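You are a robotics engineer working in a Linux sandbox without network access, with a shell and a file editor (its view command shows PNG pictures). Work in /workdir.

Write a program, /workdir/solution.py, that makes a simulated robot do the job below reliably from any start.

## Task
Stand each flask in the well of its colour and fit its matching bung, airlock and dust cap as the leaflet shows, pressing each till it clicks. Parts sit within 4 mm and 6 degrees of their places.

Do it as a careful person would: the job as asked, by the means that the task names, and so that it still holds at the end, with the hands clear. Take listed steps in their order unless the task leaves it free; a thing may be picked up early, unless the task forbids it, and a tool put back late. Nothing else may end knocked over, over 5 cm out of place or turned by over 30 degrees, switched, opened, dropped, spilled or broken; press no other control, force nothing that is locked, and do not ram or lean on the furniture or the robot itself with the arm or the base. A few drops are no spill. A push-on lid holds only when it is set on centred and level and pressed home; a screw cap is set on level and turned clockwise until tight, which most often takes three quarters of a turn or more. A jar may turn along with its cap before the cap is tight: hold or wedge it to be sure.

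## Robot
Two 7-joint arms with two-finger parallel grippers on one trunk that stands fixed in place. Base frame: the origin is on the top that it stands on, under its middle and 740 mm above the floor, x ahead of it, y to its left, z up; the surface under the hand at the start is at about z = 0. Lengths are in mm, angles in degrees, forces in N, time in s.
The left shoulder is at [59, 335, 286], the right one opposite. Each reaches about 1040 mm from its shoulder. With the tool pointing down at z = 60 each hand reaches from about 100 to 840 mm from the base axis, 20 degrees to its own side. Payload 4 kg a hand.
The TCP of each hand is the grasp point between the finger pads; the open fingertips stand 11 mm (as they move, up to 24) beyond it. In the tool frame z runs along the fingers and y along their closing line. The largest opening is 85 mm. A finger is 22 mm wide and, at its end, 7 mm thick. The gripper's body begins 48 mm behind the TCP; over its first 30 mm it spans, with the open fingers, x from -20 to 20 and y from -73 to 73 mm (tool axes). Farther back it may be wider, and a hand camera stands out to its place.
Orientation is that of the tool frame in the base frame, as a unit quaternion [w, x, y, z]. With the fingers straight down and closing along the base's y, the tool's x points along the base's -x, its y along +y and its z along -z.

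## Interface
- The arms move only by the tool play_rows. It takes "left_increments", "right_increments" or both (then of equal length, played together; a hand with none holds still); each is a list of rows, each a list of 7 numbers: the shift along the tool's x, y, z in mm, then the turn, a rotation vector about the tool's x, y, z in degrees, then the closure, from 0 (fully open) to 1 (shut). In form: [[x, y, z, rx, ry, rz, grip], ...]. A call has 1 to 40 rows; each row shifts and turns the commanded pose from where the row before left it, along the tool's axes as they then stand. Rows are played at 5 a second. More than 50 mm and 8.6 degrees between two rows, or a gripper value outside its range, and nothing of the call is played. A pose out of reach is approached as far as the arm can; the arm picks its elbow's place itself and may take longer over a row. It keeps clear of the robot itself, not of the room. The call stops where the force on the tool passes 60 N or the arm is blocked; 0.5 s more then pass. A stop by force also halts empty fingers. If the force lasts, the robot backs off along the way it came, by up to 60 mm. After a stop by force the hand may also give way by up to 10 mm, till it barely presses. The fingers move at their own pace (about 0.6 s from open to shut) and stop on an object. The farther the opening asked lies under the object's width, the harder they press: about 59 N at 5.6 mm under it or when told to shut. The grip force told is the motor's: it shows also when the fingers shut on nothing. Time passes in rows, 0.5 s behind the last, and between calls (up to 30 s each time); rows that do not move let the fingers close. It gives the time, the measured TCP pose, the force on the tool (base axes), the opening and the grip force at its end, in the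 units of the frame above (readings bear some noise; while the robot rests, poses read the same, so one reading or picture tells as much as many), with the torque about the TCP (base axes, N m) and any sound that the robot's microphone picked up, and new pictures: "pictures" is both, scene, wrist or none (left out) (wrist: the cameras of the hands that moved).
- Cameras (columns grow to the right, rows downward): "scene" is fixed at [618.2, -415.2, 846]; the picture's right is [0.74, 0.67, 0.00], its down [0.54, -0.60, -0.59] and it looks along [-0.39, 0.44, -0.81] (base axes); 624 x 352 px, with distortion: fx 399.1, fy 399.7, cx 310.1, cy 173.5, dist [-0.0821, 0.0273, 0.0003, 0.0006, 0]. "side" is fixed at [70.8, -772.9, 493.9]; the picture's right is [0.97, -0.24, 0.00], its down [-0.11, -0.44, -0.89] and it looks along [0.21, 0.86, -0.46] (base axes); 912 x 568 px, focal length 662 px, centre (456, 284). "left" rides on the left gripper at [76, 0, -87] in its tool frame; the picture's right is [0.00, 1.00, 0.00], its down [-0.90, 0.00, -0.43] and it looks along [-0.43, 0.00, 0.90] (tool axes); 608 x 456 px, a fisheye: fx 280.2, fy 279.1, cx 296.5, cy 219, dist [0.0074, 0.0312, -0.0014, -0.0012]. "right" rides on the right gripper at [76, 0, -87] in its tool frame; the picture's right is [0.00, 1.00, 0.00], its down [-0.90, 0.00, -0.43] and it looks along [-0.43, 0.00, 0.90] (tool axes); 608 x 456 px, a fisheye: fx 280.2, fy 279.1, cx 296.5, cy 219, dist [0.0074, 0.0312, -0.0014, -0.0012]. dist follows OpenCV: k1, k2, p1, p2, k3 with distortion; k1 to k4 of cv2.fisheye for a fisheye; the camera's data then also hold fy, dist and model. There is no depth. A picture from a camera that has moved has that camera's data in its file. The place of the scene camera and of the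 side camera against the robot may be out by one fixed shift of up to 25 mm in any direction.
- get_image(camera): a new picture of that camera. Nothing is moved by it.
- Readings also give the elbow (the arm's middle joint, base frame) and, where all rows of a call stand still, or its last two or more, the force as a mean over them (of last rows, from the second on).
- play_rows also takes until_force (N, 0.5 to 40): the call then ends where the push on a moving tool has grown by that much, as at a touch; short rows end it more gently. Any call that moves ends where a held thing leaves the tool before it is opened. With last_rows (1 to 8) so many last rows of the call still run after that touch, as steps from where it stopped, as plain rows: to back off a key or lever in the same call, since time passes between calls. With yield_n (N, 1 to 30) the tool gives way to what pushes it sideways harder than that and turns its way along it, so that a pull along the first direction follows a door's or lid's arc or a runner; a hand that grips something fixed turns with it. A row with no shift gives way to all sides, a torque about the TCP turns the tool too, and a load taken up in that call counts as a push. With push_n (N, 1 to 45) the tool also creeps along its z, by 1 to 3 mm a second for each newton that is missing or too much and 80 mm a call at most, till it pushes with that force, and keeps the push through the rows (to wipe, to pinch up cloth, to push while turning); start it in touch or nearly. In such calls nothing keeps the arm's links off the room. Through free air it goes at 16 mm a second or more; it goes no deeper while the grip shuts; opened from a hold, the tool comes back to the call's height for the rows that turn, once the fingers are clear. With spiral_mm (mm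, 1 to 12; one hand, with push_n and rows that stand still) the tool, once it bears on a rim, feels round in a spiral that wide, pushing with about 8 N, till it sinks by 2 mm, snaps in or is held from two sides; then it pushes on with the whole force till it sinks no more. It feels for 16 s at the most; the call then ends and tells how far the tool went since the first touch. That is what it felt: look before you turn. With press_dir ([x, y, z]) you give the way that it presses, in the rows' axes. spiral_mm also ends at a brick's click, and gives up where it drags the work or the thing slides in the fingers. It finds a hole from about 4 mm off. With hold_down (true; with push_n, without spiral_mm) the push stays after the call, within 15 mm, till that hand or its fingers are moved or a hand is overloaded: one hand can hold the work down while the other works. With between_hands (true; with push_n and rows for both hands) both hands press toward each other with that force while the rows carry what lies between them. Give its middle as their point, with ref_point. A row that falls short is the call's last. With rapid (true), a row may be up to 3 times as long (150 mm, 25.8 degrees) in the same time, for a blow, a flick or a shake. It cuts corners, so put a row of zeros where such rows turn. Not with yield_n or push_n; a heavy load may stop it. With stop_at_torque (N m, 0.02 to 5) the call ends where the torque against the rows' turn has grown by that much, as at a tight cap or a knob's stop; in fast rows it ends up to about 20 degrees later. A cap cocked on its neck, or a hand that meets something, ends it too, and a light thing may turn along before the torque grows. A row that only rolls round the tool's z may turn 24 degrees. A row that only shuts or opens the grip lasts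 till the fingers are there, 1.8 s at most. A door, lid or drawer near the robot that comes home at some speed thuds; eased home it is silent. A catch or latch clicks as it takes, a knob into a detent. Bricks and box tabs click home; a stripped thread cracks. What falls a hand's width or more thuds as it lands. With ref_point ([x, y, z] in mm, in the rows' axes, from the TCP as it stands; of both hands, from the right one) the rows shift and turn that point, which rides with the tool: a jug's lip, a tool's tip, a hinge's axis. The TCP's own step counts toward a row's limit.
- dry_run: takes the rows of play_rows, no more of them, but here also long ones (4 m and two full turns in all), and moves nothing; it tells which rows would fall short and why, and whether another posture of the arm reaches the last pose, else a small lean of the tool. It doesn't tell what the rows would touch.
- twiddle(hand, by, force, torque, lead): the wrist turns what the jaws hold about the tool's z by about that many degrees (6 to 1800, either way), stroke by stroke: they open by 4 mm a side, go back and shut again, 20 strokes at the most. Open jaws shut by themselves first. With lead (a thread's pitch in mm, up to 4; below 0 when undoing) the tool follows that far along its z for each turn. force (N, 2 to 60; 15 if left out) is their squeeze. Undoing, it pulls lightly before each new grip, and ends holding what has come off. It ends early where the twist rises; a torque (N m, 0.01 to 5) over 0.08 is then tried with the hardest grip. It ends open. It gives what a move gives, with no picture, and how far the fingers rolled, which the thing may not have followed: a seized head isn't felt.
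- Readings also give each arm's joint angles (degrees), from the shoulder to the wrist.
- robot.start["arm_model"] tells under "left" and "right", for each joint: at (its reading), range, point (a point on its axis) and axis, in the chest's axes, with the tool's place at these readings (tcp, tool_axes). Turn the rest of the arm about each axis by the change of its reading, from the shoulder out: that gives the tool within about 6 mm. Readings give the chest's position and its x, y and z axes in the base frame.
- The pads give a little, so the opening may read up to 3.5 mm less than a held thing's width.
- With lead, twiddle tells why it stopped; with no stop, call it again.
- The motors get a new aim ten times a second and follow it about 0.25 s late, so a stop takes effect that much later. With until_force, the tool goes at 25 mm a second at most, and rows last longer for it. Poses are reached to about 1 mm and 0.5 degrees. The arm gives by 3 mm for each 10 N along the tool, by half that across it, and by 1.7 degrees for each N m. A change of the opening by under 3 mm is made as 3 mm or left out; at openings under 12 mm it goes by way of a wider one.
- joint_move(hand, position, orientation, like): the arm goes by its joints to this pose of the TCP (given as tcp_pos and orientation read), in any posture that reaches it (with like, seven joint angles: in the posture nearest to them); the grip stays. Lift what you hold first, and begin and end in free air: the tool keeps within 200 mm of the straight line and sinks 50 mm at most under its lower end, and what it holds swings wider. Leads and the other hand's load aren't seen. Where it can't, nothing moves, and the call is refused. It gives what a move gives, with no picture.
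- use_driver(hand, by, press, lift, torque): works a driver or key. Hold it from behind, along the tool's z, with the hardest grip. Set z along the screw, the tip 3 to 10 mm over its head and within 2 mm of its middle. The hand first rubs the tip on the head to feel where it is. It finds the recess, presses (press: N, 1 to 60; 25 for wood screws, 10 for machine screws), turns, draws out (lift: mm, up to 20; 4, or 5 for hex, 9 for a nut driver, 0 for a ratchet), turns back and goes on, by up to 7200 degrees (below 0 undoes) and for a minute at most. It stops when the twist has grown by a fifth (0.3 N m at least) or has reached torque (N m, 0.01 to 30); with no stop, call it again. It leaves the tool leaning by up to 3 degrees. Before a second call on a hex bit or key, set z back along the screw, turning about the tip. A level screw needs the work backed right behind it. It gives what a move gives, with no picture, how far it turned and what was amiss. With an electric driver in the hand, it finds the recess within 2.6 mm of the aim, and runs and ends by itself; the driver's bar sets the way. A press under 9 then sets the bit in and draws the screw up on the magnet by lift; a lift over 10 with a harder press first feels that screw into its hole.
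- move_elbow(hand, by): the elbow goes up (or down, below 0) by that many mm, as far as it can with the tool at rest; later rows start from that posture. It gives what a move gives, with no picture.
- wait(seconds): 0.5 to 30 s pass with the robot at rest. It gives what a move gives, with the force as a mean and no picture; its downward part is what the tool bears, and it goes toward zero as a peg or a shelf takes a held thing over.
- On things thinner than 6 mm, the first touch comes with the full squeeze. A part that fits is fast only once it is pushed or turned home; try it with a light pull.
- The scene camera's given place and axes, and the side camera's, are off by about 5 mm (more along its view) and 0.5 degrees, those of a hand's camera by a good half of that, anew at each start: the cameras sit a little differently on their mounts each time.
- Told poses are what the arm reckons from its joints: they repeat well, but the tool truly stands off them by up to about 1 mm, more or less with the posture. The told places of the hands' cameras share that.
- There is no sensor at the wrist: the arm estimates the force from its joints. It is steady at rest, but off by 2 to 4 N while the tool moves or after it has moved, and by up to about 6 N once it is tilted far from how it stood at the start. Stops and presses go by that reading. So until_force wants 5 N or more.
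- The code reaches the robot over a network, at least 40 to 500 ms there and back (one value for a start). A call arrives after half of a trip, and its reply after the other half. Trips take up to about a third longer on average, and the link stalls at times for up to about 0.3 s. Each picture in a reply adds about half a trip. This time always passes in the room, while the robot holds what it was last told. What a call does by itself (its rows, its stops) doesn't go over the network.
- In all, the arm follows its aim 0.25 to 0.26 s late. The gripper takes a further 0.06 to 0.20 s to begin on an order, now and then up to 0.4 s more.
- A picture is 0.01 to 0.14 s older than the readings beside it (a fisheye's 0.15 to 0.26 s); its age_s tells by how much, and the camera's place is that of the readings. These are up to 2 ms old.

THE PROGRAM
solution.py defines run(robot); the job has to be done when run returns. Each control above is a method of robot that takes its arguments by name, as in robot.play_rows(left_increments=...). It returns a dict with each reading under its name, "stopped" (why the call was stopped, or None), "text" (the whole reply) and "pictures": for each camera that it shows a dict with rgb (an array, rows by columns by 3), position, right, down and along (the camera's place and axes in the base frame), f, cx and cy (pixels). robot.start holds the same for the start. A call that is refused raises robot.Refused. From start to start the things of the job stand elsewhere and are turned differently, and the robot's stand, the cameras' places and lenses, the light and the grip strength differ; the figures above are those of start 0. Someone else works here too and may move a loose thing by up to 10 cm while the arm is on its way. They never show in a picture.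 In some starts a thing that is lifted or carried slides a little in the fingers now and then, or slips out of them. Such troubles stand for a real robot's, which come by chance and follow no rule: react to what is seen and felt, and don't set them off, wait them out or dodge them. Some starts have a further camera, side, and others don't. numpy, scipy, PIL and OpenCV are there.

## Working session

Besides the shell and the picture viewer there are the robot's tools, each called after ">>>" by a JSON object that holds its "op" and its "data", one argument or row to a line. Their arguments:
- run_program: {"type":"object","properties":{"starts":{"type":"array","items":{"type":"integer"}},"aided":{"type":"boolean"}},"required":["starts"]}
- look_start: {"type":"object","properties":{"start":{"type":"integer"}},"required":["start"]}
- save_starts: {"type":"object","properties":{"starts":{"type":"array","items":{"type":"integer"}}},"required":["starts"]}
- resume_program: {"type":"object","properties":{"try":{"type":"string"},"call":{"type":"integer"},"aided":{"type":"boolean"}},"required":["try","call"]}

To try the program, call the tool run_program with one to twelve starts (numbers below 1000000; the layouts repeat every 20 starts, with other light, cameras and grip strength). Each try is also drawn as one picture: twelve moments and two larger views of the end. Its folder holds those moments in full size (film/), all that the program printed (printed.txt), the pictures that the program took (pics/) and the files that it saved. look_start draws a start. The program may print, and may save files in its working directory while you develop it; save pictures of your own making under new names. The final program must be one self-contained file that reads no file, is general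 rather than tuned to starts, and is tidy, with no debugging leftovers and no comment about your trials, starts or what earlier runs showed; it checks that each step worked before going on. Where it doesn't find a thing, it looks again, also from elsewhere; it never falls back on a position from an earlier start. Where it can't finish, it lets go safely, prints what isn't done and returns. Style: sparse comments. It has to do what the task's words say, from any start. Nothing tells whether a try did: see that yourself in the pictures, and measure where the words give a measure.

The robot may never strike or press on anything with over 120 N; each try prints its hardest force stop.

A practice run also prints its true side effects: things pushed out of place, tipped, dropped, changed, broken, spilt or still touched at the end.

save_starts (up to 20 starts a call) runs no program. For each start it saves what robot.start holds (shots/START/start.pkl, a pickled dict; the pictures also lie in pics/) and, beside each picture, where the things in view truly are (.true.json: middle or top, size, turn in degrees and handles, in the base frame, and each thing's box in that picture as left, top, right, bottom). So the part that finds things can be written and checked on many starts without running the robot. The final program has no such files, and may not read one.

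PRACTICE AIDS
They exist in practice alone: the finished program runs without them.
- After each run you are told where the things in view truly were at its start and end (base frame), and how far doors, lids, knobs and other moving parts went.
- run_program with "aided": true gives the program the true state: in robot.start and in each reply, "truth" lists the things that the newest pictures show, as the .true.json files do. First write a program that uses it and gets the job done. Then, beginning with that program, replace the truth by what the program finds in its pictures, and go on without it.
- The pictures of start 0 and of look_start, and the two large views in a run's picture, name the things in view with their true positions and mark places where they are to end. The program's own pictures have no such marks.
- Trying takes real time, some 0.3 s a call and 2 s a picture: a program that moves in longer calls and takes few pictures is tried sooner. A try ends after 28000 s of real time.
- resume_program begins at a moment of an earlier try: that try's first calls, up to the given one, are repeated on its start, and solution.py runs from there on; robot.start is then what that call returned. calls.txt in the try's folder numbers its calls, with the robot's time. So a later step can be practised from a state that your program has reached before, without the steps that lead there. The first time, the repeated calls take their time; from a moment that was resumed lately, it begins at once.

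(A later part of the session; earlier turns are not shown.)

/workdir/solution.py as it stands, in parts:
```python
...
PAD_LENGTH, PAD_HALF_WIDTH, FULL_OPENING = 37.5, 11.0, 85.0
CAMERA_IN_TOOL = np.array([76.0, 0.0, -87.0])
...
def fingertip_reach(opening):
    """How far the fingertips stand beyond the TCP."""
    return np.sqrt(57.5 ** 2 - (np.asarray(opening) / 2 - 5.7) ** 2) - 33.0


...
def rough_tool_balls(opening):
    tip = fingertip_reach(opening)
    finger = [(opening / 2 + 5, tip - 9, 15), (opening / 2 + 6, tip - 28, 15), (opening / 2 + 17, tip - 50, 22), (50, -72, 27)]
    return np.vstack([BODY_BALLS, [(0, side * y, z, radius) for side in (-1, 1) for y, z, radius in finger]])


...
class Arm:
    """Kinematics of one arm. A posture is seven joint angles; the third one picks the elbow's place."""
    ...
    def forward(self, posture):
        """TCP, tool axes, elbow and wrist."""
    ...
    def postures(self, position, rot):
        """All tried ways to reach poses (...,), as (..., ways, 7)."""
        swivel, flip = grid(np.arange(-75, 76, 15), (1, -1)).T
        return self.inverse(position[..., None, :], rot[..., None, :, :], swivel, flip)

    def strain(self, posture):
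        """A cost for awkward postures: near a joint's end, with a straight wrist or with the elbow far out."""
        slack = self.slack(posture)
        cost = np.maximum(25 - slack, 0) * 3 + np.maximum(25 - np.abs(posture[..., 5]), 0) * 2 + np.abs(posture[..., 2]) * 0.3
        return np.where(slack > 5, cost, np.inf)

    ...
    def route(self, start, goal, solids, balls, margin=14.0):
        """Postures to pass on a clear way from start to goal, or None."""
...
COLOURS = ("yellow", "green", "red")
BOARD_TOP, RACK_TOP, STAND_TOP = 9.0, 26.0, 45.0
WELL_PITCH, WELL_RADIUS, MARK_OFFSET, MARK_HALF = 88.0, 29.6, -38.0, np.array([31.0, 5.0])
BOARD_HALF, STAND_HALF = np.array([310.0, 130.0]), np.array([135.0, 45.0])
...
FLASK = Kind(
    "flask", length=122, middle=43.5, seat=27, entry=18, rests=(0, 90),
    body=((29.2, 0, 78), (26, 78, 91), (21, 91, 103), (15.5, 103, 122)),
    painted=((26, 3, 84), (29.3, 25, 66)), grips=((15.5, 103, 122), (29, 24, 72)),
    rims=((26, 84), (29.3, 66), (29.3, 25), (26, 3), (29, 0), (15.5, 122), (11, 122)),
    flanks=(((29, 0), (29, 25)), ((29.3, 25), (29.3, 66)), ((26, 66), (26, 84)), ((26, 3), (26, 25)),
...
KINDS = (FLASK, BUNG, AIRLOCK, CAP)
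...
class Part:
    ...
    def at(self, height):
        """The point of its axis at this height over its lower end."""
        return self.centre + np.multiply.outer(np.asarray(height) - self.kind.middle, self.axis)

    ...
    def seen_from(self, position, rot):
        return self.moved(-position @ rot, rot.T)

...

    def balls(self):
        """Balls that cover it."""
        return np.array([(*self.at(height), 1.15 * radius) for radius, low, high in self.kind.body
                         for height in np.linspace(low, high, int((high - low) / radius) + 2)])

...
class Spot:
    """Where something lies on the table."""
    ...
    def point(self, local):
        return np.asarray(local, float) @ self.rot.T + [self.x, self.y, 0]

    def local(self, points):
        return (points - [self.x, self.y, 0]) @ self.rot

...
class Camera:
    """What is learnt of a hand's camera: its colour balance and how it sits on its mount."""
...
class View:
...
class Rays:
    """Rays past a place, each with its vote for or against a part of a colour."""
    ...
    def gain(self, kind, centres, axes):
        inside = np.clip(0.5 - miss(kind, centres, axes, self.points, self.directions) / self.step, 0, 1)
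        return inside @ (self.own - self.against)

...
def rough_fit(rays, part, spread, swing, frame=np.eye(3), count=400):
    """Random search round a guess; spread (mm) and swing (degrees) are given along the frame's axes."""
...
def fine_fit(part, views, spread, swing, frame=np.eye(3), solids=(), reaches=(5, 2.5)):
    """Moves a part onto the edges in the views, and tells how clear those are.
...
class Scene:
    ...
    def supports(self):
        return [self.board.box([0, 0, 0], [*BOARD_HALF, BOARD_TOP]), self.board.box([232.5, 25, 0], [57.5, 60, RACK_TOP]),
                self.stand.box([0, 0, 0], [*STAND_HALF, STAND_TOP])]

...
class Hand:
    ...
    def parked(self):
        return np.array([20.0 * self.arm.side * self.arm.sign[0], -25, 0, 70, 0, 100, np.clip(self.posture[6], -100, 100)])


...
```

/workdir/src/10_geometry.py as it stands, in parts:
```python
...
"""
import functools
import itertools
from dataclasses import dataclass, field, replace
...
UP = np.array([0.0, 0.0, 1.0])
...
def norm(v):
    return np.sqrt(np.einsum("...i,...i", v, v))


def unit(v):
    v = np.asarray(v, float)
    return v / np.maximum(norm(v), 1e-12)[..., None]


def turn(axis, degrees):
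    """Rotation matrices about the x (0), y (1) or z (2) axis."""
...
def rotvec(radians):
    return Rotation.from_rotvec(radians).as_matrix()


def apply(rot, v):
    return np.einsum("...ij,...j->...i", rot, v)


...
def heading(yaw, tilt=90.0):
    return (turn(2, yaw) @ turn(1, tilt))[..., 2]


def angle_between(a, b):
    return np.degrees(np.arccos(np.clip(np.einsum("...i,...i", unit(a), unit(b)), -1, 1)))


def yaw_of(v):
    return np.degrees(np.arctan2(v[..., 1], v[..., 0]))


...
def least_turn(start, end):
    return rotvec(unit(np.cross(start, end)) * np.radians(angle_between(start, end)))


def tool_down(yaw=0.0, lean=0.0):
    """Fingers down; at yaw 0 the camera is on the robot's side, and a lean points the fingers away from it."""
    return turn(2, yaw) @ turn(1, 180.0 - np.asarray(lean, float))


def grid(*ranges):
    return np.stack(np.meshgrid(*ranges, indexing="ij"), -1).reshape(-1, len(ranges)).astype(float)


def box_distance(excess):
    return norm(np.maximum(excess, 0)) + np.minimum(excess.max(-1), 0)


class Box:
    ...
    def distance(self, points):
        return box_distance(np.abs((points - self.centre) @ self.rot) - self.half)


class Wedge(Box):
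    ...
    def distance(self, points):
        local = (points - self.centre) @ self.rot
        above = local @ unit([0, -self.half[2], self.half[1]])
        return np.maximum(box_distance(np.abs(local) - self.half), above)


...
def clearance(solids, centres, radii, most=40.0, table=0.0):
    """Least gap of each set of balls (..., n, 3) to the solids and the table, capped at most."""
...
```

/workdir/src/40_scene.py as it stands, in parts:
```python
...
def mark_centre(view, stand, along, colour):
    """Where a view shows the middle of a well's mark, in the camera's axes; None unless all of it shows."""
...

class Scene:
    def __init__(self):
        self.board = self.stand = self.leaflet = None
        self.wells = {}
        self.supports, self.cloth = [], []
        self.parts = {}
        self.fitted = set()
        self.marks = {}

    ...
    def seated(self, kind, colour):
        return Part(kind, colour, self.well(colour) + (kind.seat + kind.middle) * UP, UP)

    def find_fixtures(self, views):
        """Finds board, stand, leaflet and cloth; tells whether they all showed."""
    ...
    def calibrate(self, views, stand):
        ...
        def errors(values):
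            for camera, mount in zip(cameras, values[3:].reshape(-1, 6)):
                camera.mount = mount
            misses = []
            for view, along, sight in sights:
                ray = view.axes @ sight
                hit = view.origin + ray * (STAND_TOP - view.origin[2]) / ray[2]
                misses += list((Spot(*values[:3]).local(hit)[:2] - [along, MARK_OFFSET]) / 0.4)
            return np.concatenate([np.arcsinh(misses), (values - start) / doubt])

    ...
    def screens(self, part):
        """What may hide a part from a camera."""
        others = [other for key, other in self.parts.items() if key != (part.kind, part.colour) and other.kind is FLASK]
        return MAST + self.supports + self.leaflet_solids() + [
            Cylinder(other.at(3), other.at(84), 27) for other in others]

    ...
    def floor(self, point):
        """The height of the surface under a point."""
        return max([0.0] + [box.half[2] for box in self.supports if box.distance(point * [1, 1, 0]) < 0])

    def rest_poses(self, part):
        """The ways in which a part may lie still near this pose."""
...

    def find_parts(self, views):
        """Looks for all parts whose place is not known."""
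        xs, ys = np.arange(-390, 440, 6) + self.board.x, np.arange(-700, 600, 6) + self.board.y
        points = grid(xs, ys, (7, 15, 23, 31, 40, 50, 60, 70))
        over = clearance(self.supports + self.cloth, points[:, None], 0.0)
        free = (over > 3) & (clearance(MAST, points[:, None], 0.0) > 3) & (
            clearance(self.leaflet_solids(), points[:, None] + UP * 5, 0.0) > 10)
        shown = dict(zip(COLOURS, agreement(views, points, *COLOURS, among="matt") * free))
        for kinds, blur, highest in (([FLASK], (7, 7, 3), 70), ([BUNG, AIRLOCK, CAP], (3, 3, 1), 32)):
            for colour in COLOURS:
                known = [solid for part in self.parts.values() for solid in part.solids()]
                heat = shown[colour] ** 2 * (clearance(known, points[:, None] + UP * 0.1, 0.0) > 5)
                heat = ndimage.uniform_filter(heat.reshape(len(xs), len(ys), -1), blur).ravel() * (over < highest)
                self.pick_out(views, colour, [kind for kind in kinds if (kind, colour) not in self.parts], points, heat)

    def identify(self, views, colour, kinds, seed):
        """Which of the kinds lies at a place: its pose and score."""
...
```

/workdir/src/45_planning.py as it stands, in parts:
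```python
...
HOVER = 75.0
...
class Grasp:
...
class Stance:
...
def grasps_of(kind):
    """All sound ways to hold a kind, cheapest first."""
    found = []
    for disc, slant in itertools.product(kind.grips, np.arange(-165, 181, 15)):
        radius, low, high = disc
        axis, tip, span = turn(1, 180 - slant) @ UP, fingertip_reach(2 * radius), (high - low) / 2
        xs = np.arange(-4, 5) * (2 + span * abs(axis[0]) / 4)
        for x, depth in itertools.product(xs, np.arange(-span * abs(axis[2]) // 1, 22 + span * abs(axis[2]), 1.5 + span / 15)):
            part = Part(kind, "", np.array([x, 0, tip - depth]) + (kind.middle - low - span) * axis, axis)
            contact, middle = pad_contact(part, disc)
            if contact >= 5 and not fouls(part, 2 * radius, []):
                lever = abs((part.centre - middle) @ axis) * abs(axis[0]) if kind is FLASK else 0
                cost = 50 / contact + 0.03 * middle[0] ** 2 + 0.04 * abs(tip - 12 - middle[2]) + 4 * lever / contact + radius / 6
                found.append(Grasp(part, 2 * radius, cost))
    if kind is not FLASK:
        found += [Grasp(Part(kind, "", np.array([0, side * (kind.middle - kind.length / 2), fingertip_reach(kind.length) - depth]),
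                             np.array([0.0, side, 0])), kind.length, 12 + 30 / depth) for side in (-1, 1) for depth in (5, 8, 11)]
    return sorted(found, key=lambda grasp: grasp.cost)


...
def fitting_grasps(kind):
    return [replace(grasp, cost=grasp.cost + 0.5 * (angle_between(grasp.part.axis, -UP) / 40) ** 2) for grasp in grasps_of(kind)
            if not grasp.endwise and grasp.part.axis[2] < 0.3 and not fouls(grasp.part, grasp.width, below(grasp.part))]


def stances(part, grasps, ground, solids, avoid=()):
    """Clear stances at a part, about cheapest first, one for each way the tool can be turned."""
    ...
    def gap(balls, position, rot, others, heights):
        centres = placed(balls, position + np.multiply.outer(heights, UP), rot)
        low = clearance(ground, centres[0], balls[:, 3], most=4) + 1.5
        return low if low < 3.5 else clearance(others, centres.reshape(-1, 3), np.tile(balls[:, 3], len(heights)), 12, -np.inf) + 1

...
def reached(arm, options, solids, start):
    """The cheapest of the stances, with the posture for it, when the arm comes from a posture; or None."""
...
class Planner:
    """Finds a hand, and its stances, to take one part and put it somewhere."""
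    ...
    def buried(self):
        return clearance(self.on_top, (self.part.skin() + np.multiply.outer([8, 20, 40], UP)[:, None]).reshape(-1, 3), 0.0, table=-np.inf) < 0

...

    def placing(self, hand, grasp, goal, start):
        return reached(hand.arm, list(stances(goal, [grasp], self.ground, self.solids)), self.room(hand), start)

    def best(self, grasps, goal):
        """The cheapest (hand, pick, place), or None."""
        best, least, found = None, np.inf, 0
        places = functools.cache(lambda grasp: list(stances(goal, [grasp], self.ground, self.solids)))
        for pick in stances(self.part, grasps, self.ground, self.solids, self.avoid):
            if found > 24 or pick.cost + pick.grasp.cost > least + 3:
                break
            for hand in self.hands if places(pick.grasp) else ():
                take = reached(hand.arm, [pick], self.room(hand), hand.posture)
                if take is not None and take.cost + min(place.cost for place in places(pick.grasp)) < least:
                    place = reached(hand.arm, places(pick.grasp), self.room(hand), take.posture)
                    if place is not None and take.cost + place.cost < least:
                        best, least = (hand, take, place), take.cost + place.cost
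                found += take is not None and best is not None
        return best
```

View /workdir/a.png

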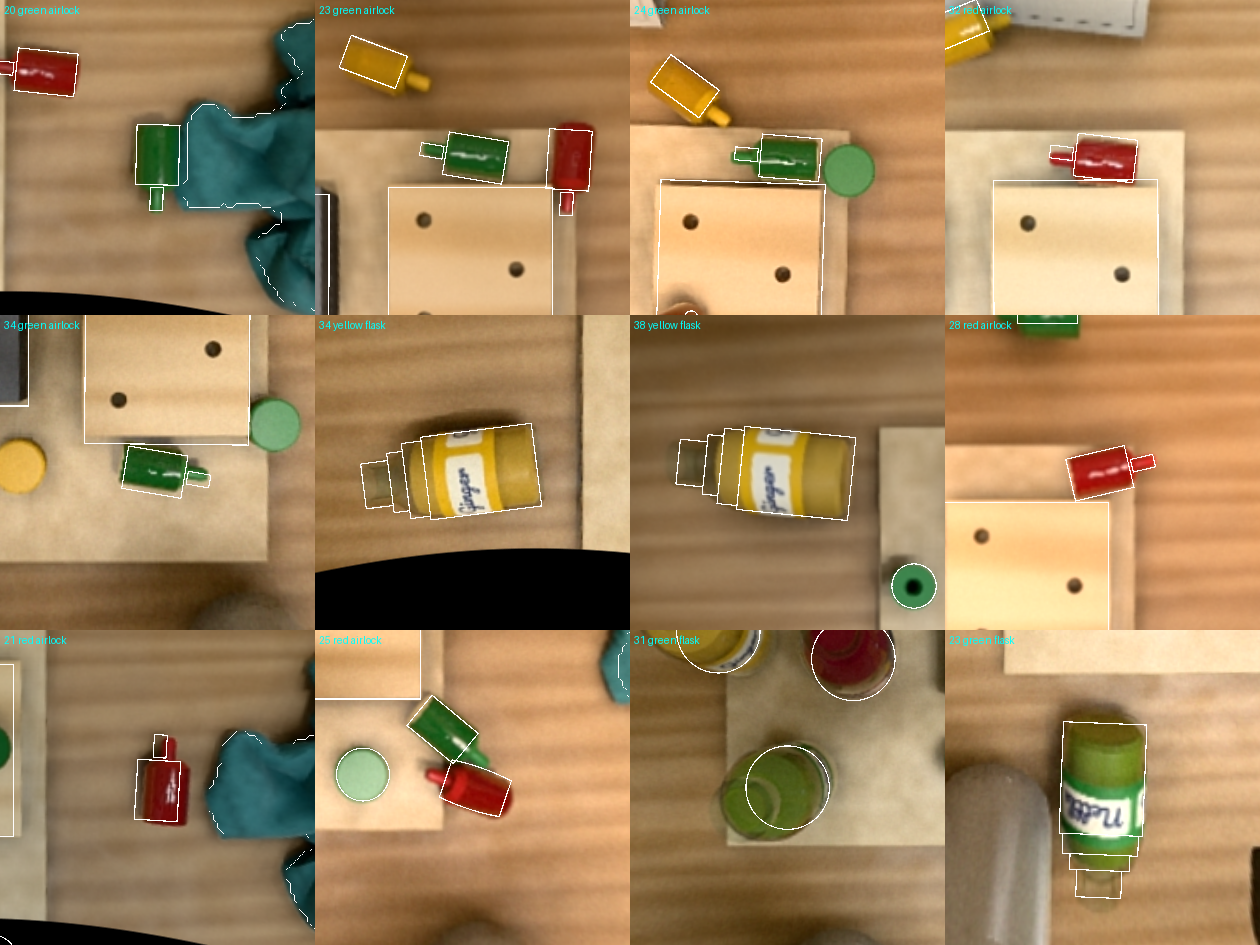

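```bash
cd /workdir && python3 - <<'E'
p='src/45_planning.py'; s=open(p).read()
s=s.replace('''                found.append(Grasp(part, 2 * radius, cost))
''','''                found += [Grasp(part, 2 * radius, cost)] * bool(cost < 22)
''')
s=s.replace('''    def placing(self, hand, grasp, goal, start):
        return reached(hand.arm, list(stances(goal, [grasp], self.ground, self.solids)), self.room(hand), start)
''','''    def placing(self, hand, goal):
        """A stance in which a hand puts what it holds at the goal, or None."""
        grasp = Grasp(hand.held, min(2 * disc[0] for disc in goal.kind.grips if 2 * disc[0] > hand.opening - 5)
                      if abs(hand.held.axis[1]) < 0.7 else goal.kind.length, 0.0)
        return reached(hand.arm, list(stances(goal, [grasp], self.ground, self.solids)), self.room(hand), hand.posture)
''')
open(p,'w').write(s)
p='src/40_scene.py'; s=open(p).read()
s=s.replace('''    def find_parts(self, views):''','''    def refined(self, views, part):
        """A known part's pose from close views, of which the last is new; None if that one doesn't show it."""
        match, area = self.rays(views[-1:], part, 14).match(part)
        if match < 0.3 and area > 150:
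            return None
        rests = any(norm(rest.centre - part.centre) < 1.5 and angle_between(rest.axis, part.axis) < 1 for rest in self.rest_poses(part))
        spread, swing = ((3, 3, 0.2), (0, 0, 5)) if rests else (2, 4)
        return fine_fit(part, views, spread, swing, solids=self.screens(part), reaches=(4, 2))[0]

    def berths(self, part):
        """Poses on free, level ground in which a part may be set down, the better ones first."""
        xs, ys = np.arange(-160, 170, 20) + self.board.x, np.arange(-420, 430, 20) + self.board.y
        points = grid(xs, ys, [20])
        things = [solid for solid in self.solids(without=[part.key]) if solid is not self.supports[0]]
        room = clearance(things, points[:, None], 0.0, most=90, table=-np.inf) - part.kind.extent
        level = np.abs(np.abs(self.board.local(points)[:, :2]) - BOARD_HALF)
        level = np.abs(box_distance(np.abs(self.board.local(points)[:, :2]) - BOARD_HALF)) > part.kind.extent + 8
        merit = np.where(level & (room > 15), room - 0.05 * norm(points - [self.board.x, self.board.y, 0]), -np.inf)
        spots = []
        while len(spots) < 4 and merit.max() > -np.inf:
            spots.append(points[merit.argmax()])
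            merit[norm(points - spots[-1]) < 70] = -np.inf
        for tilt, height in part.kind.rests:
            for spot, yaw in itertools.product(spots, (0, 180, 90, 270, 45, 135, 225, 315) if tilt else (0,)):
                if tilt < 100 and tilt != 63:
                    yield replace(part, centre=np.array([*spot[:2], self.floor(spot) + height]), axis=heading(yaw, tilt))

    def find_parts(self, views):''')
s=s.replace('''        level = np.abs(np.abs(self.board.local(points)[:, :2]) - BOARD_HALF)
''','')
open(p,'w').write(s)
E
cat > src/50_hand.py <<'E'
# ---------------------------------------------------------------- moving a hand

class Setback(Exception):
    """A step did not work out; the job goes on from a fresh look."""


class Link:
    """The robot with its newest readings."""

    def __init__(self, robot):
        self.robot, self.start, self.reply = robot, robot.start, robot.start
        self.clicks = 0

    def call(self, control, **arguments):
        try:
            reply = getattr(self.robot, control)(**arguments)
        except self.robot.Refused as refusal:
            raise Setback(f"{control} was refused: {refusal}") from refusal
        if control != "get_image":
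            self.reply = reply
            self.clicks += any(sound in str(reply.get("heard")) for sound in ("snap", "click"))
        return reply


class Hand:
    def __init__(self, link, name):
        self.link, self.name = link, name
        self.arm = Arm(link.start["arm_model"][name], np.array(link.start["chest position"]))
        self.camera = Camera()
        self.other = None
        self.closure = 0.0
        self.grasp = None

    def reading(self, key):
        return np.array(self.link.reply[f"{self.name}_{key}"], float)

    position = property(lambda self: self.reading("tcp_pos"))
    posture = property(lambda self: self.reading("joint angles"))
    push = property(lambda self: self.reading("force")[2])
    opening = property(lambda self: float(self.reading("opening")))
    rot = property(lambda self: Rotation.from_quat(np.roll(self.reading("orientation"), -1)).as_matrix())
    held = property(lambda self: self.grasp.part.moved(self.position, self.rot))

    def holds(self):
        return self.grasp is not None and abs(self.opening - self.grasp.width) < 4.5

    def check_hold(self):
        if self.grasp is not None and not self.holds():
            raise Setback(f"the {self.grasp.part} left the fingers")

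    def balls(self):
        balls = rough_tool_balls(self.opening)
        return balls if self.grasp is None else np.vstack([balls, self.grasp.part.balls()])

    def solids(self):
        return self.arm.column + self.arm.solids(self.posture, self.opening)

    def look(self):
        picture = self.link.call("get_image", camera=self.name)["pictures"][self.name]
        tip = fingertip_reach(self.opening)
        fingers = [Box(self.position + self.rot @ [0, side * (self.opening / 2 + 8), tip - 30], [11, 7, 30], self.rot) for side in (-1, 1)]
        return View(self.camera, picture, self.other.solids() + self.arm.column + fingers)

    def play(self, rows, **options):
        rows = [[float(v) for v in (*row, self.closure)] for row in rows]
        return self.link.call("play_rows", **{f"{self.name}_increments": rows}, **options)

    def shift(self, shift, rot=None, step=20.0, **options):
        """A straight shift (base axes) during which the tool turns to rot; tells whether it was stopped."""
        now = self.rot
        twist = np.zeros(3) if rot is None else Rotation.from_matrix(now.T @ rot).as_rotvec()
        count = int(np.clip(np.ceil(max(norm(shift) / step, np.degrees(norm(twist)) / 5)), 1, 38))
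        rows = [[*(shift @ now @ rotvec(twist * i / count) / count), *np.degrees(twist / count)] for i in range(count)]
        stopped = self.play(rows + [np.zeros(6)], **options)["stopped"]
        self.check_hold()
        return bool(stopped)

    def reach(self, position, rot, within=0.4):
        """Goes straight to a pose nearby."""
        for _ in range(3):
            if norm(position - self.position) < within and np.einsum("ij,ij", rot, self.rot) > 2.9999:
                return
            if self.shift(position - self.position, rot):
                break
        if norm(position - self.position) > 2.5:
            raise Setback(f"the {self.name} hand was held up")

    def lower(self, depth, force, step=3.0):
        """Goes down till it touches something, by this much at most; tells whether it touched."""
        goal, rest = self.position - depth * UP, self.push
        for _ in range(4):
            before = self.position
            if not self.shift((goal - before) * UP, step=step, until_force=force):
                return self.position[2] > goal[2] + 1.5 and self.push > rest + 3
            if before[2] - self.position[2] < 1.0 or self.push > rest + 0.7 * force:
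                break
        return True

    def ease(self, rest):
        """Backs off till the push is light."""
        for _ in range(6):
            if self.push < rest + 6:
                return
            self.shift(0.3 * (self.push - rest - 2) * UP)

    def press(self, rest, lowest):
        """Presses down till it clicks; tells whether it did."""
        clicks = self.link.clicks
        while self.link.clicks == clicks and self.push < min(rest + 50, 54) and self.position[2] > lowest:
            before = self.position[2], self.push
            step = np.clip((rest + 56 - self.push) * 0.12, 1.0, 3.5)
            if self.shift(-step * UP, step=1.8) or self.position[2] > before[0] - 0.05 and self.push < before[1] + 0.05:
                break
        self.ease(rest)
        return self.link.clicks > clicks

    def grip(self, opening):
        self.closure = float(np.clip(1 - opening / FULL_OPENING, 0, 1))
        self.play(np.zeros((2, 6)))

    def hop(self, posture):
        """A joint move, split up where the tool would leave the straight line or the robot declines it."""
        start = self.posture
        track, rots = self.arm.forward(np.linspace(start, posture, 11))[:2]
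        if norm(track - np.linspace(track[0], track[-1], 11)).max() < 110 and track[:, 2].min() > min(track[[0, -1], 2]) - 30:
            try:
                self.link.call("joint_move", hand=self.name, position=track[-1].tolist(), like=posture.tolist(),
                               orientation=np.roll(Rotation.from_matrix(rots[-1]).as_quat(), 1).tolist())
            except Setback:
                if np.abs(posture - start).max() < 12:
                    self.shift(track[-1] - self.position, rots[-1])
            self.check_hold()
            moved = np.abs(self.posture - start).max() > 1
            if moved and (self.link.reply["stopped"] or norm(self.position - track[-1]) > 8):
                raise Setback(f"the {self.name} arm was held up")
            if norm(self.position - track[-1]) <= 8 and np.abs(self.posture - posture).max() < 15:
                return
        if np.abs(posture - start).max() < 12:
            raise Setback(f"the {self.name} arm did not get there")
        self.hop((start + posture) / 2)
        self.hop(posture)

    def travel(self, posture, solids):
        path = self.arm.route(self.posture, posture, solids + self.other.solids(), self.balls())
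        if path is None:
            raise Setback(f"no clear way for the {self.name} arm")
        for via in path:
            self.hop(via)

    def best_posture(self, positions, rots, solids, costs=0.0):
        """The handiest clear posture for one of these poses, or None."""
        ways = self.arm.postures(positions, rots)
        costs = (self.arm.strain(ways) + np.abs(ways - self.posture).max(-1) * 0.5 + np.asarray(costs)[..., None]).ravel()
        ways, solids = ways.reshape(-1, 7), solids + self.other.solids()
        for i in np.argsort(costs)[:min(np.isfinite(costs).sum(), 400)]:
            if self.arm.gap(ways[i], solids, self.balls()) > 15:
                return ways[i]
        return None

    def park(self, solids):
        if np.abs(self.posture - self.arm.parked)[:6].max() > 8:
            self.travel(np.append(self.arm.parked[:6], np.clip(self.posture[6], -100, 100)), solids)


E
cat > src/60_job.py <<'E'
# ---------------------------------------------------------------- the job

SURVEY = ((400, 280, 260, 0), (300, 330, 250, 90), (200, 250, 250, 180), (330, 40, 230, 270), (330, 40, 230, 150), (330, 40, 230, 30))
SIGHT = unit([-0.26, 0, 0.97])
SEARCH = [np.zeros(3)] + [radius * heading(yaw) for radius, yaws in ((2.8, (0, 180, 60, 240, 120, 300)), (5.4, (0, 180, 30, 210, 150, 330, 90, 270)))
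                          for yaw in yaws]
TRIES = 7


class Job:
    def __init__(self, robot):
        self.link = Link(robot)
        self.hands = left, right = Hand(self.link, "left"), Hand(self.link, "right")
        left.other, right.other = right, left
        self.scene = Scene()
        self.tries = collections.Counter()
        self.failed = collections.defaultdict(list)
        self.surveys = 0

    # looking

    def go(self, hand, posture):
        hand.other.park(self.scene.solids())
        hand.travel(posture, self.scene.solids())

    def survey(self):
        """Views of the whole table from both hands, from other places each time."""
        views, random = [], np.random.default_rng(self.surveys)
        stray = min(self.surveys, 1)
        self.surveys += 1
        for hand in sorted(self.hands, key=lambda hand: hand.position[2] + 100 * hand.arm.side):
            hand.other.park(self.scene.solids())
            hand.grip(FULL_OPENING)
            for x, y, z, yaw in SURVEY:
                position = [x, hand.arm.side * y + 30, z] + stray * random.uniform(-1, 1, 3) * [50, 70, 0]
                rot = tool_down(hand.arm.side * yaw + stray * random.uniform(-30, 30), stray * random.uniform(0, 20))
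                posture = hand.best_posture(position + np.outer((0, 50, 90), UP), rot[None], self.scene.solids(), (0, 100, 200))
                if posture is not None:
                    self.go(hand, posture)
                    views.append(hand.look())
        return views

    def look_at(self, hand, point, distance, count):
        """Views of a point from different sides."""
        hand.other.park(self.scene.solids())
        hand.grip(FULL_OPENING)
        rots = tool_down(*grid(np.arange(0, 360, 20), (-10, 10, 30)).T)
        positions = point - apply(rots, CAMERA_IN_TOOL + distance * SIGHT)
        rays, views = rots @ SIGHT, []
        things = [solid for solid in self.scene.solids() if solid.distance(point[None])[0] > 0 and not isinstance(solid, Box)]
        sight = point - rays[:, None] * np.arange(45, distance, 10)[:, None]
        costs = 80.0 * (clearance(things + self.scene.supports + hand.arm.column + hand.other.arm.column, sight, 0.0) < 12)
        costs += np.abs(angle_between(rays, -UP) - 40)
        for _ in range(count):
            posture = hand.best_posture(positions, rots, self.scene.solids(), costs)
            if posture is not None:
                self.go(hand, posture)
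                views.append(hand.look())
                costs += 4 * np.maximum(50 - angle_between(rays, point - views[-1].origin), 0)
        return views

    def take_stock(self, near=None):
        """Finds the loose parts anew: those near a place, or all of them."""
        scene = self.scene
        if near is not None:
            views = self.look_at(self.hands[int(near[1] < 0)], near * [1, 1, 0] + 25 * UP, 330, 4)
            scene.forget(views, near, 130)
            scene.find_parts(views)
            if not scene.missing():
                return
        views = []
        for attempt in range(3):
            views += self.survey()
            if attempt == 0 or scene.stand is None:
                if not scene.find_fixtures(views):
                    continue
                scene.forget(views, np.zeros(3), np.inf)
            scene.find_parts(views)
            if not scene.missing():
                return

    def inspect(self, hand, key):
        """Takes a close look at a loose part; gives the views."""
        part = self.scene.parts[key]
        views = self.look_at(hand, part.centre, 150 + 1.7 * part.kind.extent, 2)
        found, score = self.scene.identify(views, part.colour, [part.kind], part.centre) if len(views) > 1 else (part, 1.0)
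        if score < 0.3:
            raise Setback(f"the {part} is not where it was")
        self.scene.parts[key] = found
        return views

    def check_grasp(self, hand, view):
        """Measures how the part sits between the fingers."""
        part, scene = hand.held, self.scene
        known = [other for other in scene.parts.values() if other.colour == part.colour]
        rays = Rays([view], part.colour, part.centre, part.kind.extent + 18, part.kind.extent / 30, (), known, part.kind is FLASK)
        fits = []
        for guess, trust in ((part, 1.0), (rough_fit(rays, part, np.array([4, 0, 4]), (0, 8, 0), hand.rot), 0.95)):
            fit, clarity = fine_fit(guess, [view], (2, 0.3, 2), (0.5, 3, 0.5), hand.rot, reaches=(3, 1.5))
            fits.append((trust * np.sqrt(clarity) * rays.match(fit)[0], fit))
        score, fit = max(fits, key=lambda entry: entry[0])
        if score > 0.25:
            hand.grasp = replace(hand.grasp, part=fit.seen_from(hand.position, hand.rot))

    def aim(self, view, goal):
        """The goal of a part, from where the view shows what it goes into."""
        scene = self.scene
        if goal.kind is FLASK:
            offsets = [mark_offset(view, scene.stand, along, colour) for colour, along in scene.wells.items()]
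            offsets = [offset for offset in offsets if offset is not None]
            return replace(goal, centre=goal.centre + (np.mean(offsets, 0) if offsets else 0))
        base = scene.parts[KINDS[KINDS.index(goal.kind) - 1], goal.colour]
        match, area = scene.rays([view], base, 14).match(base)
        if match < 0.25 and area > 150:
            raise Setback(f"the {base} is not in its place")
        base = fine_fit(base, [view], (2, 2, 0.3), (1, 1, 0), solids=scene.screens(base), reaches=(4, 2))[0]
        return replace(goal, centre=np.array([*base.at(base.kind.length)[:2], goal.centre[2]]))

    # handling

    def pick(self, hand, stance, key, views):
        scene, planned = self.scene, self.scene.parts[key]
        self.go(hand, stance.posture)
        hand.grip(stance.opening)
        part = scene.refined(views + [hand.look()], planned)
        if part is None:
            raise Setback(f"the {planned} is not where it was")
        scene.parts[key] = part
        if norm(part.centre - planned.centre) > 4 or angle_between(part.axis, planned.axis) > 8:
            raise Setback(f"the {planned} has shifted")
        self.failed[key].append((stance.position, stance.rot))
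        rot = least_turn(planned.axis, part.axis) @ stance.rot
        position = part.centre - rot @ stance.grasp.part.centre
        hand.reach(position + HOVER * UP, rot)
        if hand.lower(HOVER, 8, step=5) and hand.position[2] > position[2] + 2.5:
            raise Setback(f"the fingers met something beside the {part}")
        hand.reach(position, rot, within=0.6)
        hand.grip(0)
        if abs(hand.opening - stance.grasp.width) > 3:
            hand.grip(stance.opening)
            raise Setback(f"the fingers missed the {part}")
        held = part.seen_from(hand.position, hand.rot)
        hand.grasp = replace(stance.grasp, part=replace(stance.grasp.part, colour=part.colour,
                                                        centre=np.where([1, 0, 1], held.centre, stance.grasp.part.centre)))
        del scene.parts[key]
        hand.shift(HOVER * UP)

    def hover(self, hand, goal, stance=None):
        """Brings the held part over a goal; gives the stance there and a view."""
        for _ in range(3):
            stance = stance or Planner(self.scene, goal, self.hands).placing(hand, goal)
            if stance is None:
                break
            self.go(hand, stance.posture)
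            view = hand.look()
            self.check_grasp(hand, view)
            now, planned = hand.grasp.part, stance.grasp.part
            if norm(now.centre - planned.centre) < 3 and angle_between(now.axis, planned.axis) < 6:
                return stance, view
            stance = None
        raise Setback(f"the {goal} sits badly in the fingers")

    def release(self, hand, stance, part):
        hand.grasp = None
        hand.grip(stance.opening)
        self.scene.parts[part.key] = part
        hand.shift(HOVER * UP)

    def set_down(self, hand, goal, stance=None):
        stance = self.hover(hand, goal, stance)[0]
        position, rot = hand.pose_for(goal)
        hand.reach(position + 14 * UP, rot)
        rest = hand.push
        hand.lower(19, 6, step=2)
        hand.ease(rest)
        self.release(hand, stance, goal)

    def insert(self, hand, goal):
        """Feels the held part into its place; gives the push at rest and the TCP's height when it is home."""
        home, rot = hand.pose_for(goal)
        above, across = goal.kind.entry + 5, turn(2, yaw_of(rot[:, 0] + rot[:, 2] * np.sign(rot[2, 0])))
        for offset in SEARCH:
            hand.reach(home + across @ offset + above * UP, rot)
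            rest = hand.push
            hand.lower(above + 4, 6)
            if hand.position[2] - home[2] < 0.55 * goal.kind.entry:
                return rest, home[2]
            hand.shift((home[2] + above - hand.position[2]) * UP)
        raise Setback(f"the {goal} did not go in")

    def press_from_above(self, hand, part):
        """Presses a part home with the tips of the shut fingers; tells whether it is home."""
        hand.grip(0)
        top = part.at(part.kind.length) + fingertip_reach(0) * UP
        posture = hand.best_posture((top + 45 * UP)[None], tool_down(np.arange(0, 360, 30)), self.scene.solids())
        if posture is None:
            return False
        self.go(hand, posture)
        hand.reach(top + 20 * UP, hand.rot)
        rest = hand.push
        hand.lower(24, 6)
        home = hand.press(rest, top[2] - 4) or abs(hand.position[2] - top[2]) < 1.2
        hand.shift(50 * UP)
        return home

    def fit(self, hand, stance, goal):
        stance, view = self.hover(hand, goal, stance)
        goal = self.aim(view, goal)
        rest, height = self.insert(hand, goal)
        if goal.kind is FLASK:
            hand.lower(hand.position[2] - height + 4, 6)
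            home = hand.position[2] - height < 5
            hand.ease(rest)
        else:
            home = hand.press(rest, height - 3)
        self.release(hand, stance, goal)
        if not home and (goal.kind is FLASK or not self.press_from_above(hand, goal)):
            raise Setback(f"the {goal} did not go home")
        self.scene.fitted.add(goal.key)

    # deciding

    def direct_plan(self, part, hands):
        planner = Planner(self.scene, part, hands, self.failed[part.key])
        return None if planner.buried() else planner.best(fitting_grasps(part.kind), self.scene.seated(*part.key))

    def moving_plan(self, part, hands):
        """A plan to move a part to where it can be taken well, and that pose; or None."""
        planner = Planner(self.scene, part, hands, self.failed[part.key])
        if planner.buried() or not planner.can_take():
            return None
        for berth in self.scene.berths(part):
            plan = planner.best(grasps_of(part.kind), berth)
            if plan is not None and self.direct_plan(berth, self.hands) is not None:
                return plan, berth
        return None

    def choose(self, keys):
        """The next part to handle and the hand for it: one that can be fitted, else one to move out of a tight spot."""
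        parts = sorted((self.scene.parts[key] for key in keys), key=lambda part: (self.tries[part.key], part.axis[2]))
        for part in parts:
            plan = self.direct_plan(part, self.hands)
            if plan is not None:
                return part.key, plan[0], True
        loose = [part for key, part in self.scene.parts.items() if key not in self.scene.fitted and key not in keys]
        beside = sorted(loose, key=lambda other: norm(other.centre - parts[0].centre))[:2]
        for part in parts + [other for other in beside if norm(other.centre - parts[0].centre) < 130 and self.tries[other.key] < 3]:
            plan = self.moving_plan(part, self.hands)
            if plan is not None:
                return part.key, plan[0][0], part.key in keys
        return parts[0].key, self.hands[int(parts[0].centre[1] < 0)], True

    def handle(self, key, hand, due):
        views = self.inspect(hand, key)
        part = self.scene.parts[key]
        plan = due and (self.direct_plan(part, [hand]) or self.direct_plan(part, [hand.other]))
        if plan:
            hand, take, place = plan
            self.pick(hand, take, key, views)
            return self.fit(hand, place, self.scene.seated(*key))
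        plan = self.moving_plan(part, self.hands)
        if plan is None:
            raise Setback(f"there is no way to take the {part}")
        (hand, take, place), berth = plan
        self.pick(hand, take, key, views)
        self.set_down(hand, berth, place)

    def due(self):
        """The parts of the earliest step that is still open and can be worked on."""
        scene = self.scene
        for under, kind in zip((None, *KINDS), KINDS):
            keys = [(kind, colour) for colour in COLOURS if (kind, colour) not in scene.fitted and (kind, colour) in scene.parts
                    and self.tries[kind, colour] < TRIES and (under is None or (under, colour) in scene.fitted)]
            if keys:
                return keys
        return []

    def let_go(self):
        """Raises the hands, and sets down what they still hold."""
        for hand in self.hands:
            if not hand.holds():
                hand.grasp = None
            if hand.position[2] < 290:
                hand.shift(min(60, 290 - hand.position[2]) * UP)
            if hand.grasp is not None:
                planner = Planner(self.scene, hand.held, self.hands)
                for berth in self.scene.berths(hand.held):
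                    stance = planner.placing(hand, berth)
                    if stance is not None:
                        self.set_down(hand, berth, stance)
                        break

    def work(self):
        self.take_stock()
        while self.due():
            key, hand, due = self.choose(self.due())
            self.tries[key] += 1
            place = self.scene.parts[key].centre
            try:
                self.handle(key, hand, due)
            except Setback as setback:
                print(f"{setback}; looking again")
                dropped = any(hand.grasp is not None and not hand.holds() for hand in self.hands)
                self.let_go()
                self.take_stock(None if dropped else place)

    def finish(self):
        for hand in self.hands:
            hand.park(self.scene.solids())
        undone = [f"{colour} {kind.name}" for kind in KINDS for colour in COLOURS if (kind, colour) not in self.scene.fitted]
        print("Not done: " + ", ".join(undone) if undone else "All parts are fitted.")


def run(robot):
    job = Job(robot)
    try:
        job.work()
    except Setback as setback:
        print(f"Giving up: {setback}")
    job.finish()
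E
python3 - <<'E'
p='/workdir/src/45_planning.py'; s=open(p).read()
a=s.index("    def placing("); b=s.index("    def best(")
s=s[:a]+'''    def can_take(self):
        picks = list(itertools.islice(stances(self.part, grasps_of(self.part.kind), self.ground, self.solids), 30))
        return any(reached(hand.arm, picks, self.room(hand), hand.posture) for hand in self.hands)

    def placing(self, hand, goal):
        """A stance in which a hand puts what it holds at the goal, or None."""
        return reached(hand.arm, list(stances(goal, [hand.grasp], self.ground, self.solids)), self.room(hand), hand.posture)

'''+s[b:]
open(p,'w').write(s)
p='/workdir/src/50_hand.py'; s=open(p).read()
s=s.replace('''    def balls(self):''','''    def pose_for(self, goal):
        """The pose nearest to the present one in which the held part is at a goal."""
        rot = least_turn(self.held.axis, goal.axis) @ self.rot
        return goal.centre - rot @ self.grasp.part.centre, rot

    def balls(self):''')
open(p,'w').write(s)
p='/workdir/src/10_geometry.py'; s=open(p).read()
s=s.replace("import functools\n","import collections\nimport functools\n")
open(p,'w').write(s)
p='/workdir/src/40_scene.py'; s=open(p).read()
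s=s.replace('''class Scene:''','''def mark_offset(view, stand, along, colour, sight=None):
    """How far from its reckoned place a view shows a well's mark; None unless all of it shows."""
    sight = mark_centre(view, stand, along, colour) if sight is None else sight
    if sight is None:
        return None
    ray = view.axes @ sight
    return view.origin + ray * (STAND_TOP - view.origin[2]) / ray[2] - stand.point([along, MARK_OFFSET, STAND_TOP])


class Scene:''')
s=s.replace('''            misses = []
            for view, along, sight in sights:
                ray = view.axes @ sight
                hit = view.origin + ray * (STAND_TOP - view.origin[2]) / ray[2]
                misses += list((Spot(*values[:3]).local(hit)[:2] - [along, MARK_OFFSET]) / 0.4)
            return np.concatenate([np.arcsinh(misses), (values - start) / doubt])''','''            misses = [mark_offset(view, Spot(*values[:3]), along, None, sight)[:2] / 0.4 for view, along, sight in sights]
            return np.concatenate([np.arcsinh(misses).ravel(), (values - start) / doubt])''')
s=s.replace('''    def refined(self''','''    def missing(self):
        return len(self.parts) < len(KINDS) * len(COLOURS)

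    def forget(self, views, near, radius):
        """Drops the loose parts near a place, and the fitted ones that the views show to be gone."""
        for key, part in list(self.parts.items()):
            if key in self.fitted:
                match, area = self.rays(views, part, 14).match(part)
                if match > 0.25 or area < 300:
                    continue
                self.fitted.remove(key)
            elif norm((part.centre - near)[:2]) > radius:
                continue
            del self.parts[key]

    def refined(self''')
open(p,'w').write(s)
E
cat > dev/harness.py <<'E'

# ---- dev harness (never part of the final file)
import pickle as _pk, time as _tm, zlib as _zl
DEBUG=False
_LOG=[]; _T0=_tm.time(); _last={}
def _dump(): _pk.dump(_LOG,open('log.pkl','wb'))
def _wrap(cls,name,before=None,after=None):
    f=getattr(cls,name)
    def g(self,*a,**k):
        if before: before(self,*a,**k)
        r=f(self,*a,**k)
        if after: after(self,r,*a,**k)
        return r
    setattr(cls,name,g)
_n=[0]
def _call(self,r,control,**k):
    _n[0]+=1; _last['t']=self.reply.get('time_s')
    if control=='get_image': _last['truth']=r.get('truth')
    elif r.get('heard') and r['heard']!='snap' or r['stopped'] and 'until_force' not in k: _say('   !',control,r.get('heard'),(r['stopped'] or '')[:110])
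_wrap(Link,'call',after=_call)
def _say(*a): print(f"[{_n[0]} {_last.get('t',0):.0f}s]",*a,flush=True)
def _pt(p): return None if p is None else (p.kind.name,p.colour,p.centre,p.axis)
def _look(self,v):
    pic=dict(v.picture); pic['rgb']=cv2.imencode('.png',pic['rgb'])[1]; S=_last['job'].scene
    _LOG.append(dict(n=_n[0],tag=_last.get('tag'),cam=self.name,pic=pic,truth=_last.get('truth'),r={k:v for k,v in self.link.reply.items() if k not in('pictures','truth','arm_model')},
        mount=self.camera.mount.copy(),gain=self.camera.gain.copy(),held=_pt(self.grasp and self.grasp.part),parts=[_pt(p) for p in S.parts.values()],fitted=[(k.name,c) for k,c in S.fitted],
        fix=S.stand and dict(board=vars(S.board),stand=vars(S.stand),leaflet=vars(S.leaflet),wells=S.wells)))
    v.n=len(_LOG)-1
_wrap(Hand,'look',after=_look)
def _err(p):
    T=[a for a in _last.get('truth') or [] if a['name'].endswith(p.kind.name)]; c=p.at(p.kind.length/2)
    s=f"{np.round(c,1)} t{angle_between(p.axis,UP):.0f}"
    if T: t=min(T,key=lambda a:norm(c-a['centre'])); s+=f" err {np.round(c-t['centre'],1)} t{t['tilt']}"
    return s
def _tag(t): return lambda self,*a,**k:_last.update(tag=t,job=self)
for _f in('survey','inspect','pick','hover','take_stock'): _wrap(Job,_f,before=_tag(_f))
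_wrap(Job,'take_stock',after=lambda self,r,*a:(_say('stock',len(self.scene.parts),'cpu %.0f'%_tm.process_time()),_dump()))
_wrap(Job,'inspect',after=lambda self,r,hand,key:_say('inspect',self.scene.parts[key],f'#{len(_LOG)-1}',_err(self.scene.parts[key])))
def _pick(self,hand,st,key,views):
    g=st.grasp.part; _say(f"  pick {hand.name} w{st.grasp.width:.0f} slant {np.degrees(np.arctan2(g.axis[0],-g.axis[2])):.0f} tilt {angle_between(st.rot[:,2],-UP):.0f} open {st.opening:.0f} cost {st.cost:.1f}")
_wrap(Job,'pick',before=_pick)
_wrap(Scene,'refined',after=lambda self,r,views,part:_say('  refined',r and _err(r),r and np.round(r.centre-part.centre,1)))
_wrap(Job,'check_grasp',before=lambda self,hand,view:_last.update(g=hand.grasp.part),
      after=lambda self,r,hand,view:_say(f'  held #{view.n} w{hand.opening}',_err(hand.held),'change',np.round(hand.grasp.part.centre-_last['g'].centre,1),'%.1f deg'%angle_between(hand.grasp.part.axis,_last['g'].axis)))
_wrap(Job,'aim',after=lambda self,r,view,goal:_say('  aim',np.round(r.centre-goal.centre,1)))
_wrap(Hand,'pose_for',after=lambda self,r,goal:_last.update(home=r[0]))
_wrap(Hand,'lower',after=lambda self,r,*a,**k:self.grasp and _say('    lower',r,'to',np.round(self.position-_last['home'],1),'F',self.reading('force')))
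_wrap(Hand,'ease',before=lambda self,rest:_last.update(peak=self.push-rest))
_wrap(Hand,'press',after=lambda self,r,*a:_say('    press',r,'peak %.0f'%_last['peak'],'at',np.round(self.position-_last['home'],1)))
_wrap(Job,'finish',before=lambda self:_dump(),after=lambda self,r:_say('end real %.0f cpu %.0f'%(_tm.time()-_T0,_tm.process_time())))
_run=run
def run(robot):
    try: _run(robot)
    finally: _dump()
E
cat > build.sh <<'E'
#!/bin/bash
# build.sh [dev files...]: concatenates src/ (and dev extras) into solution.py
cd /workdir; cat src/*.py "$@" > solution.py; python3 -c "import ast;ast.parse(open('solution.py').read())"
E
chmod +x build.sh; ./build.sh dev/harness.py; python3 -m pyflakes solution.py 2>&1 | head
```

```text
python3.13: No module named pyflakes
```

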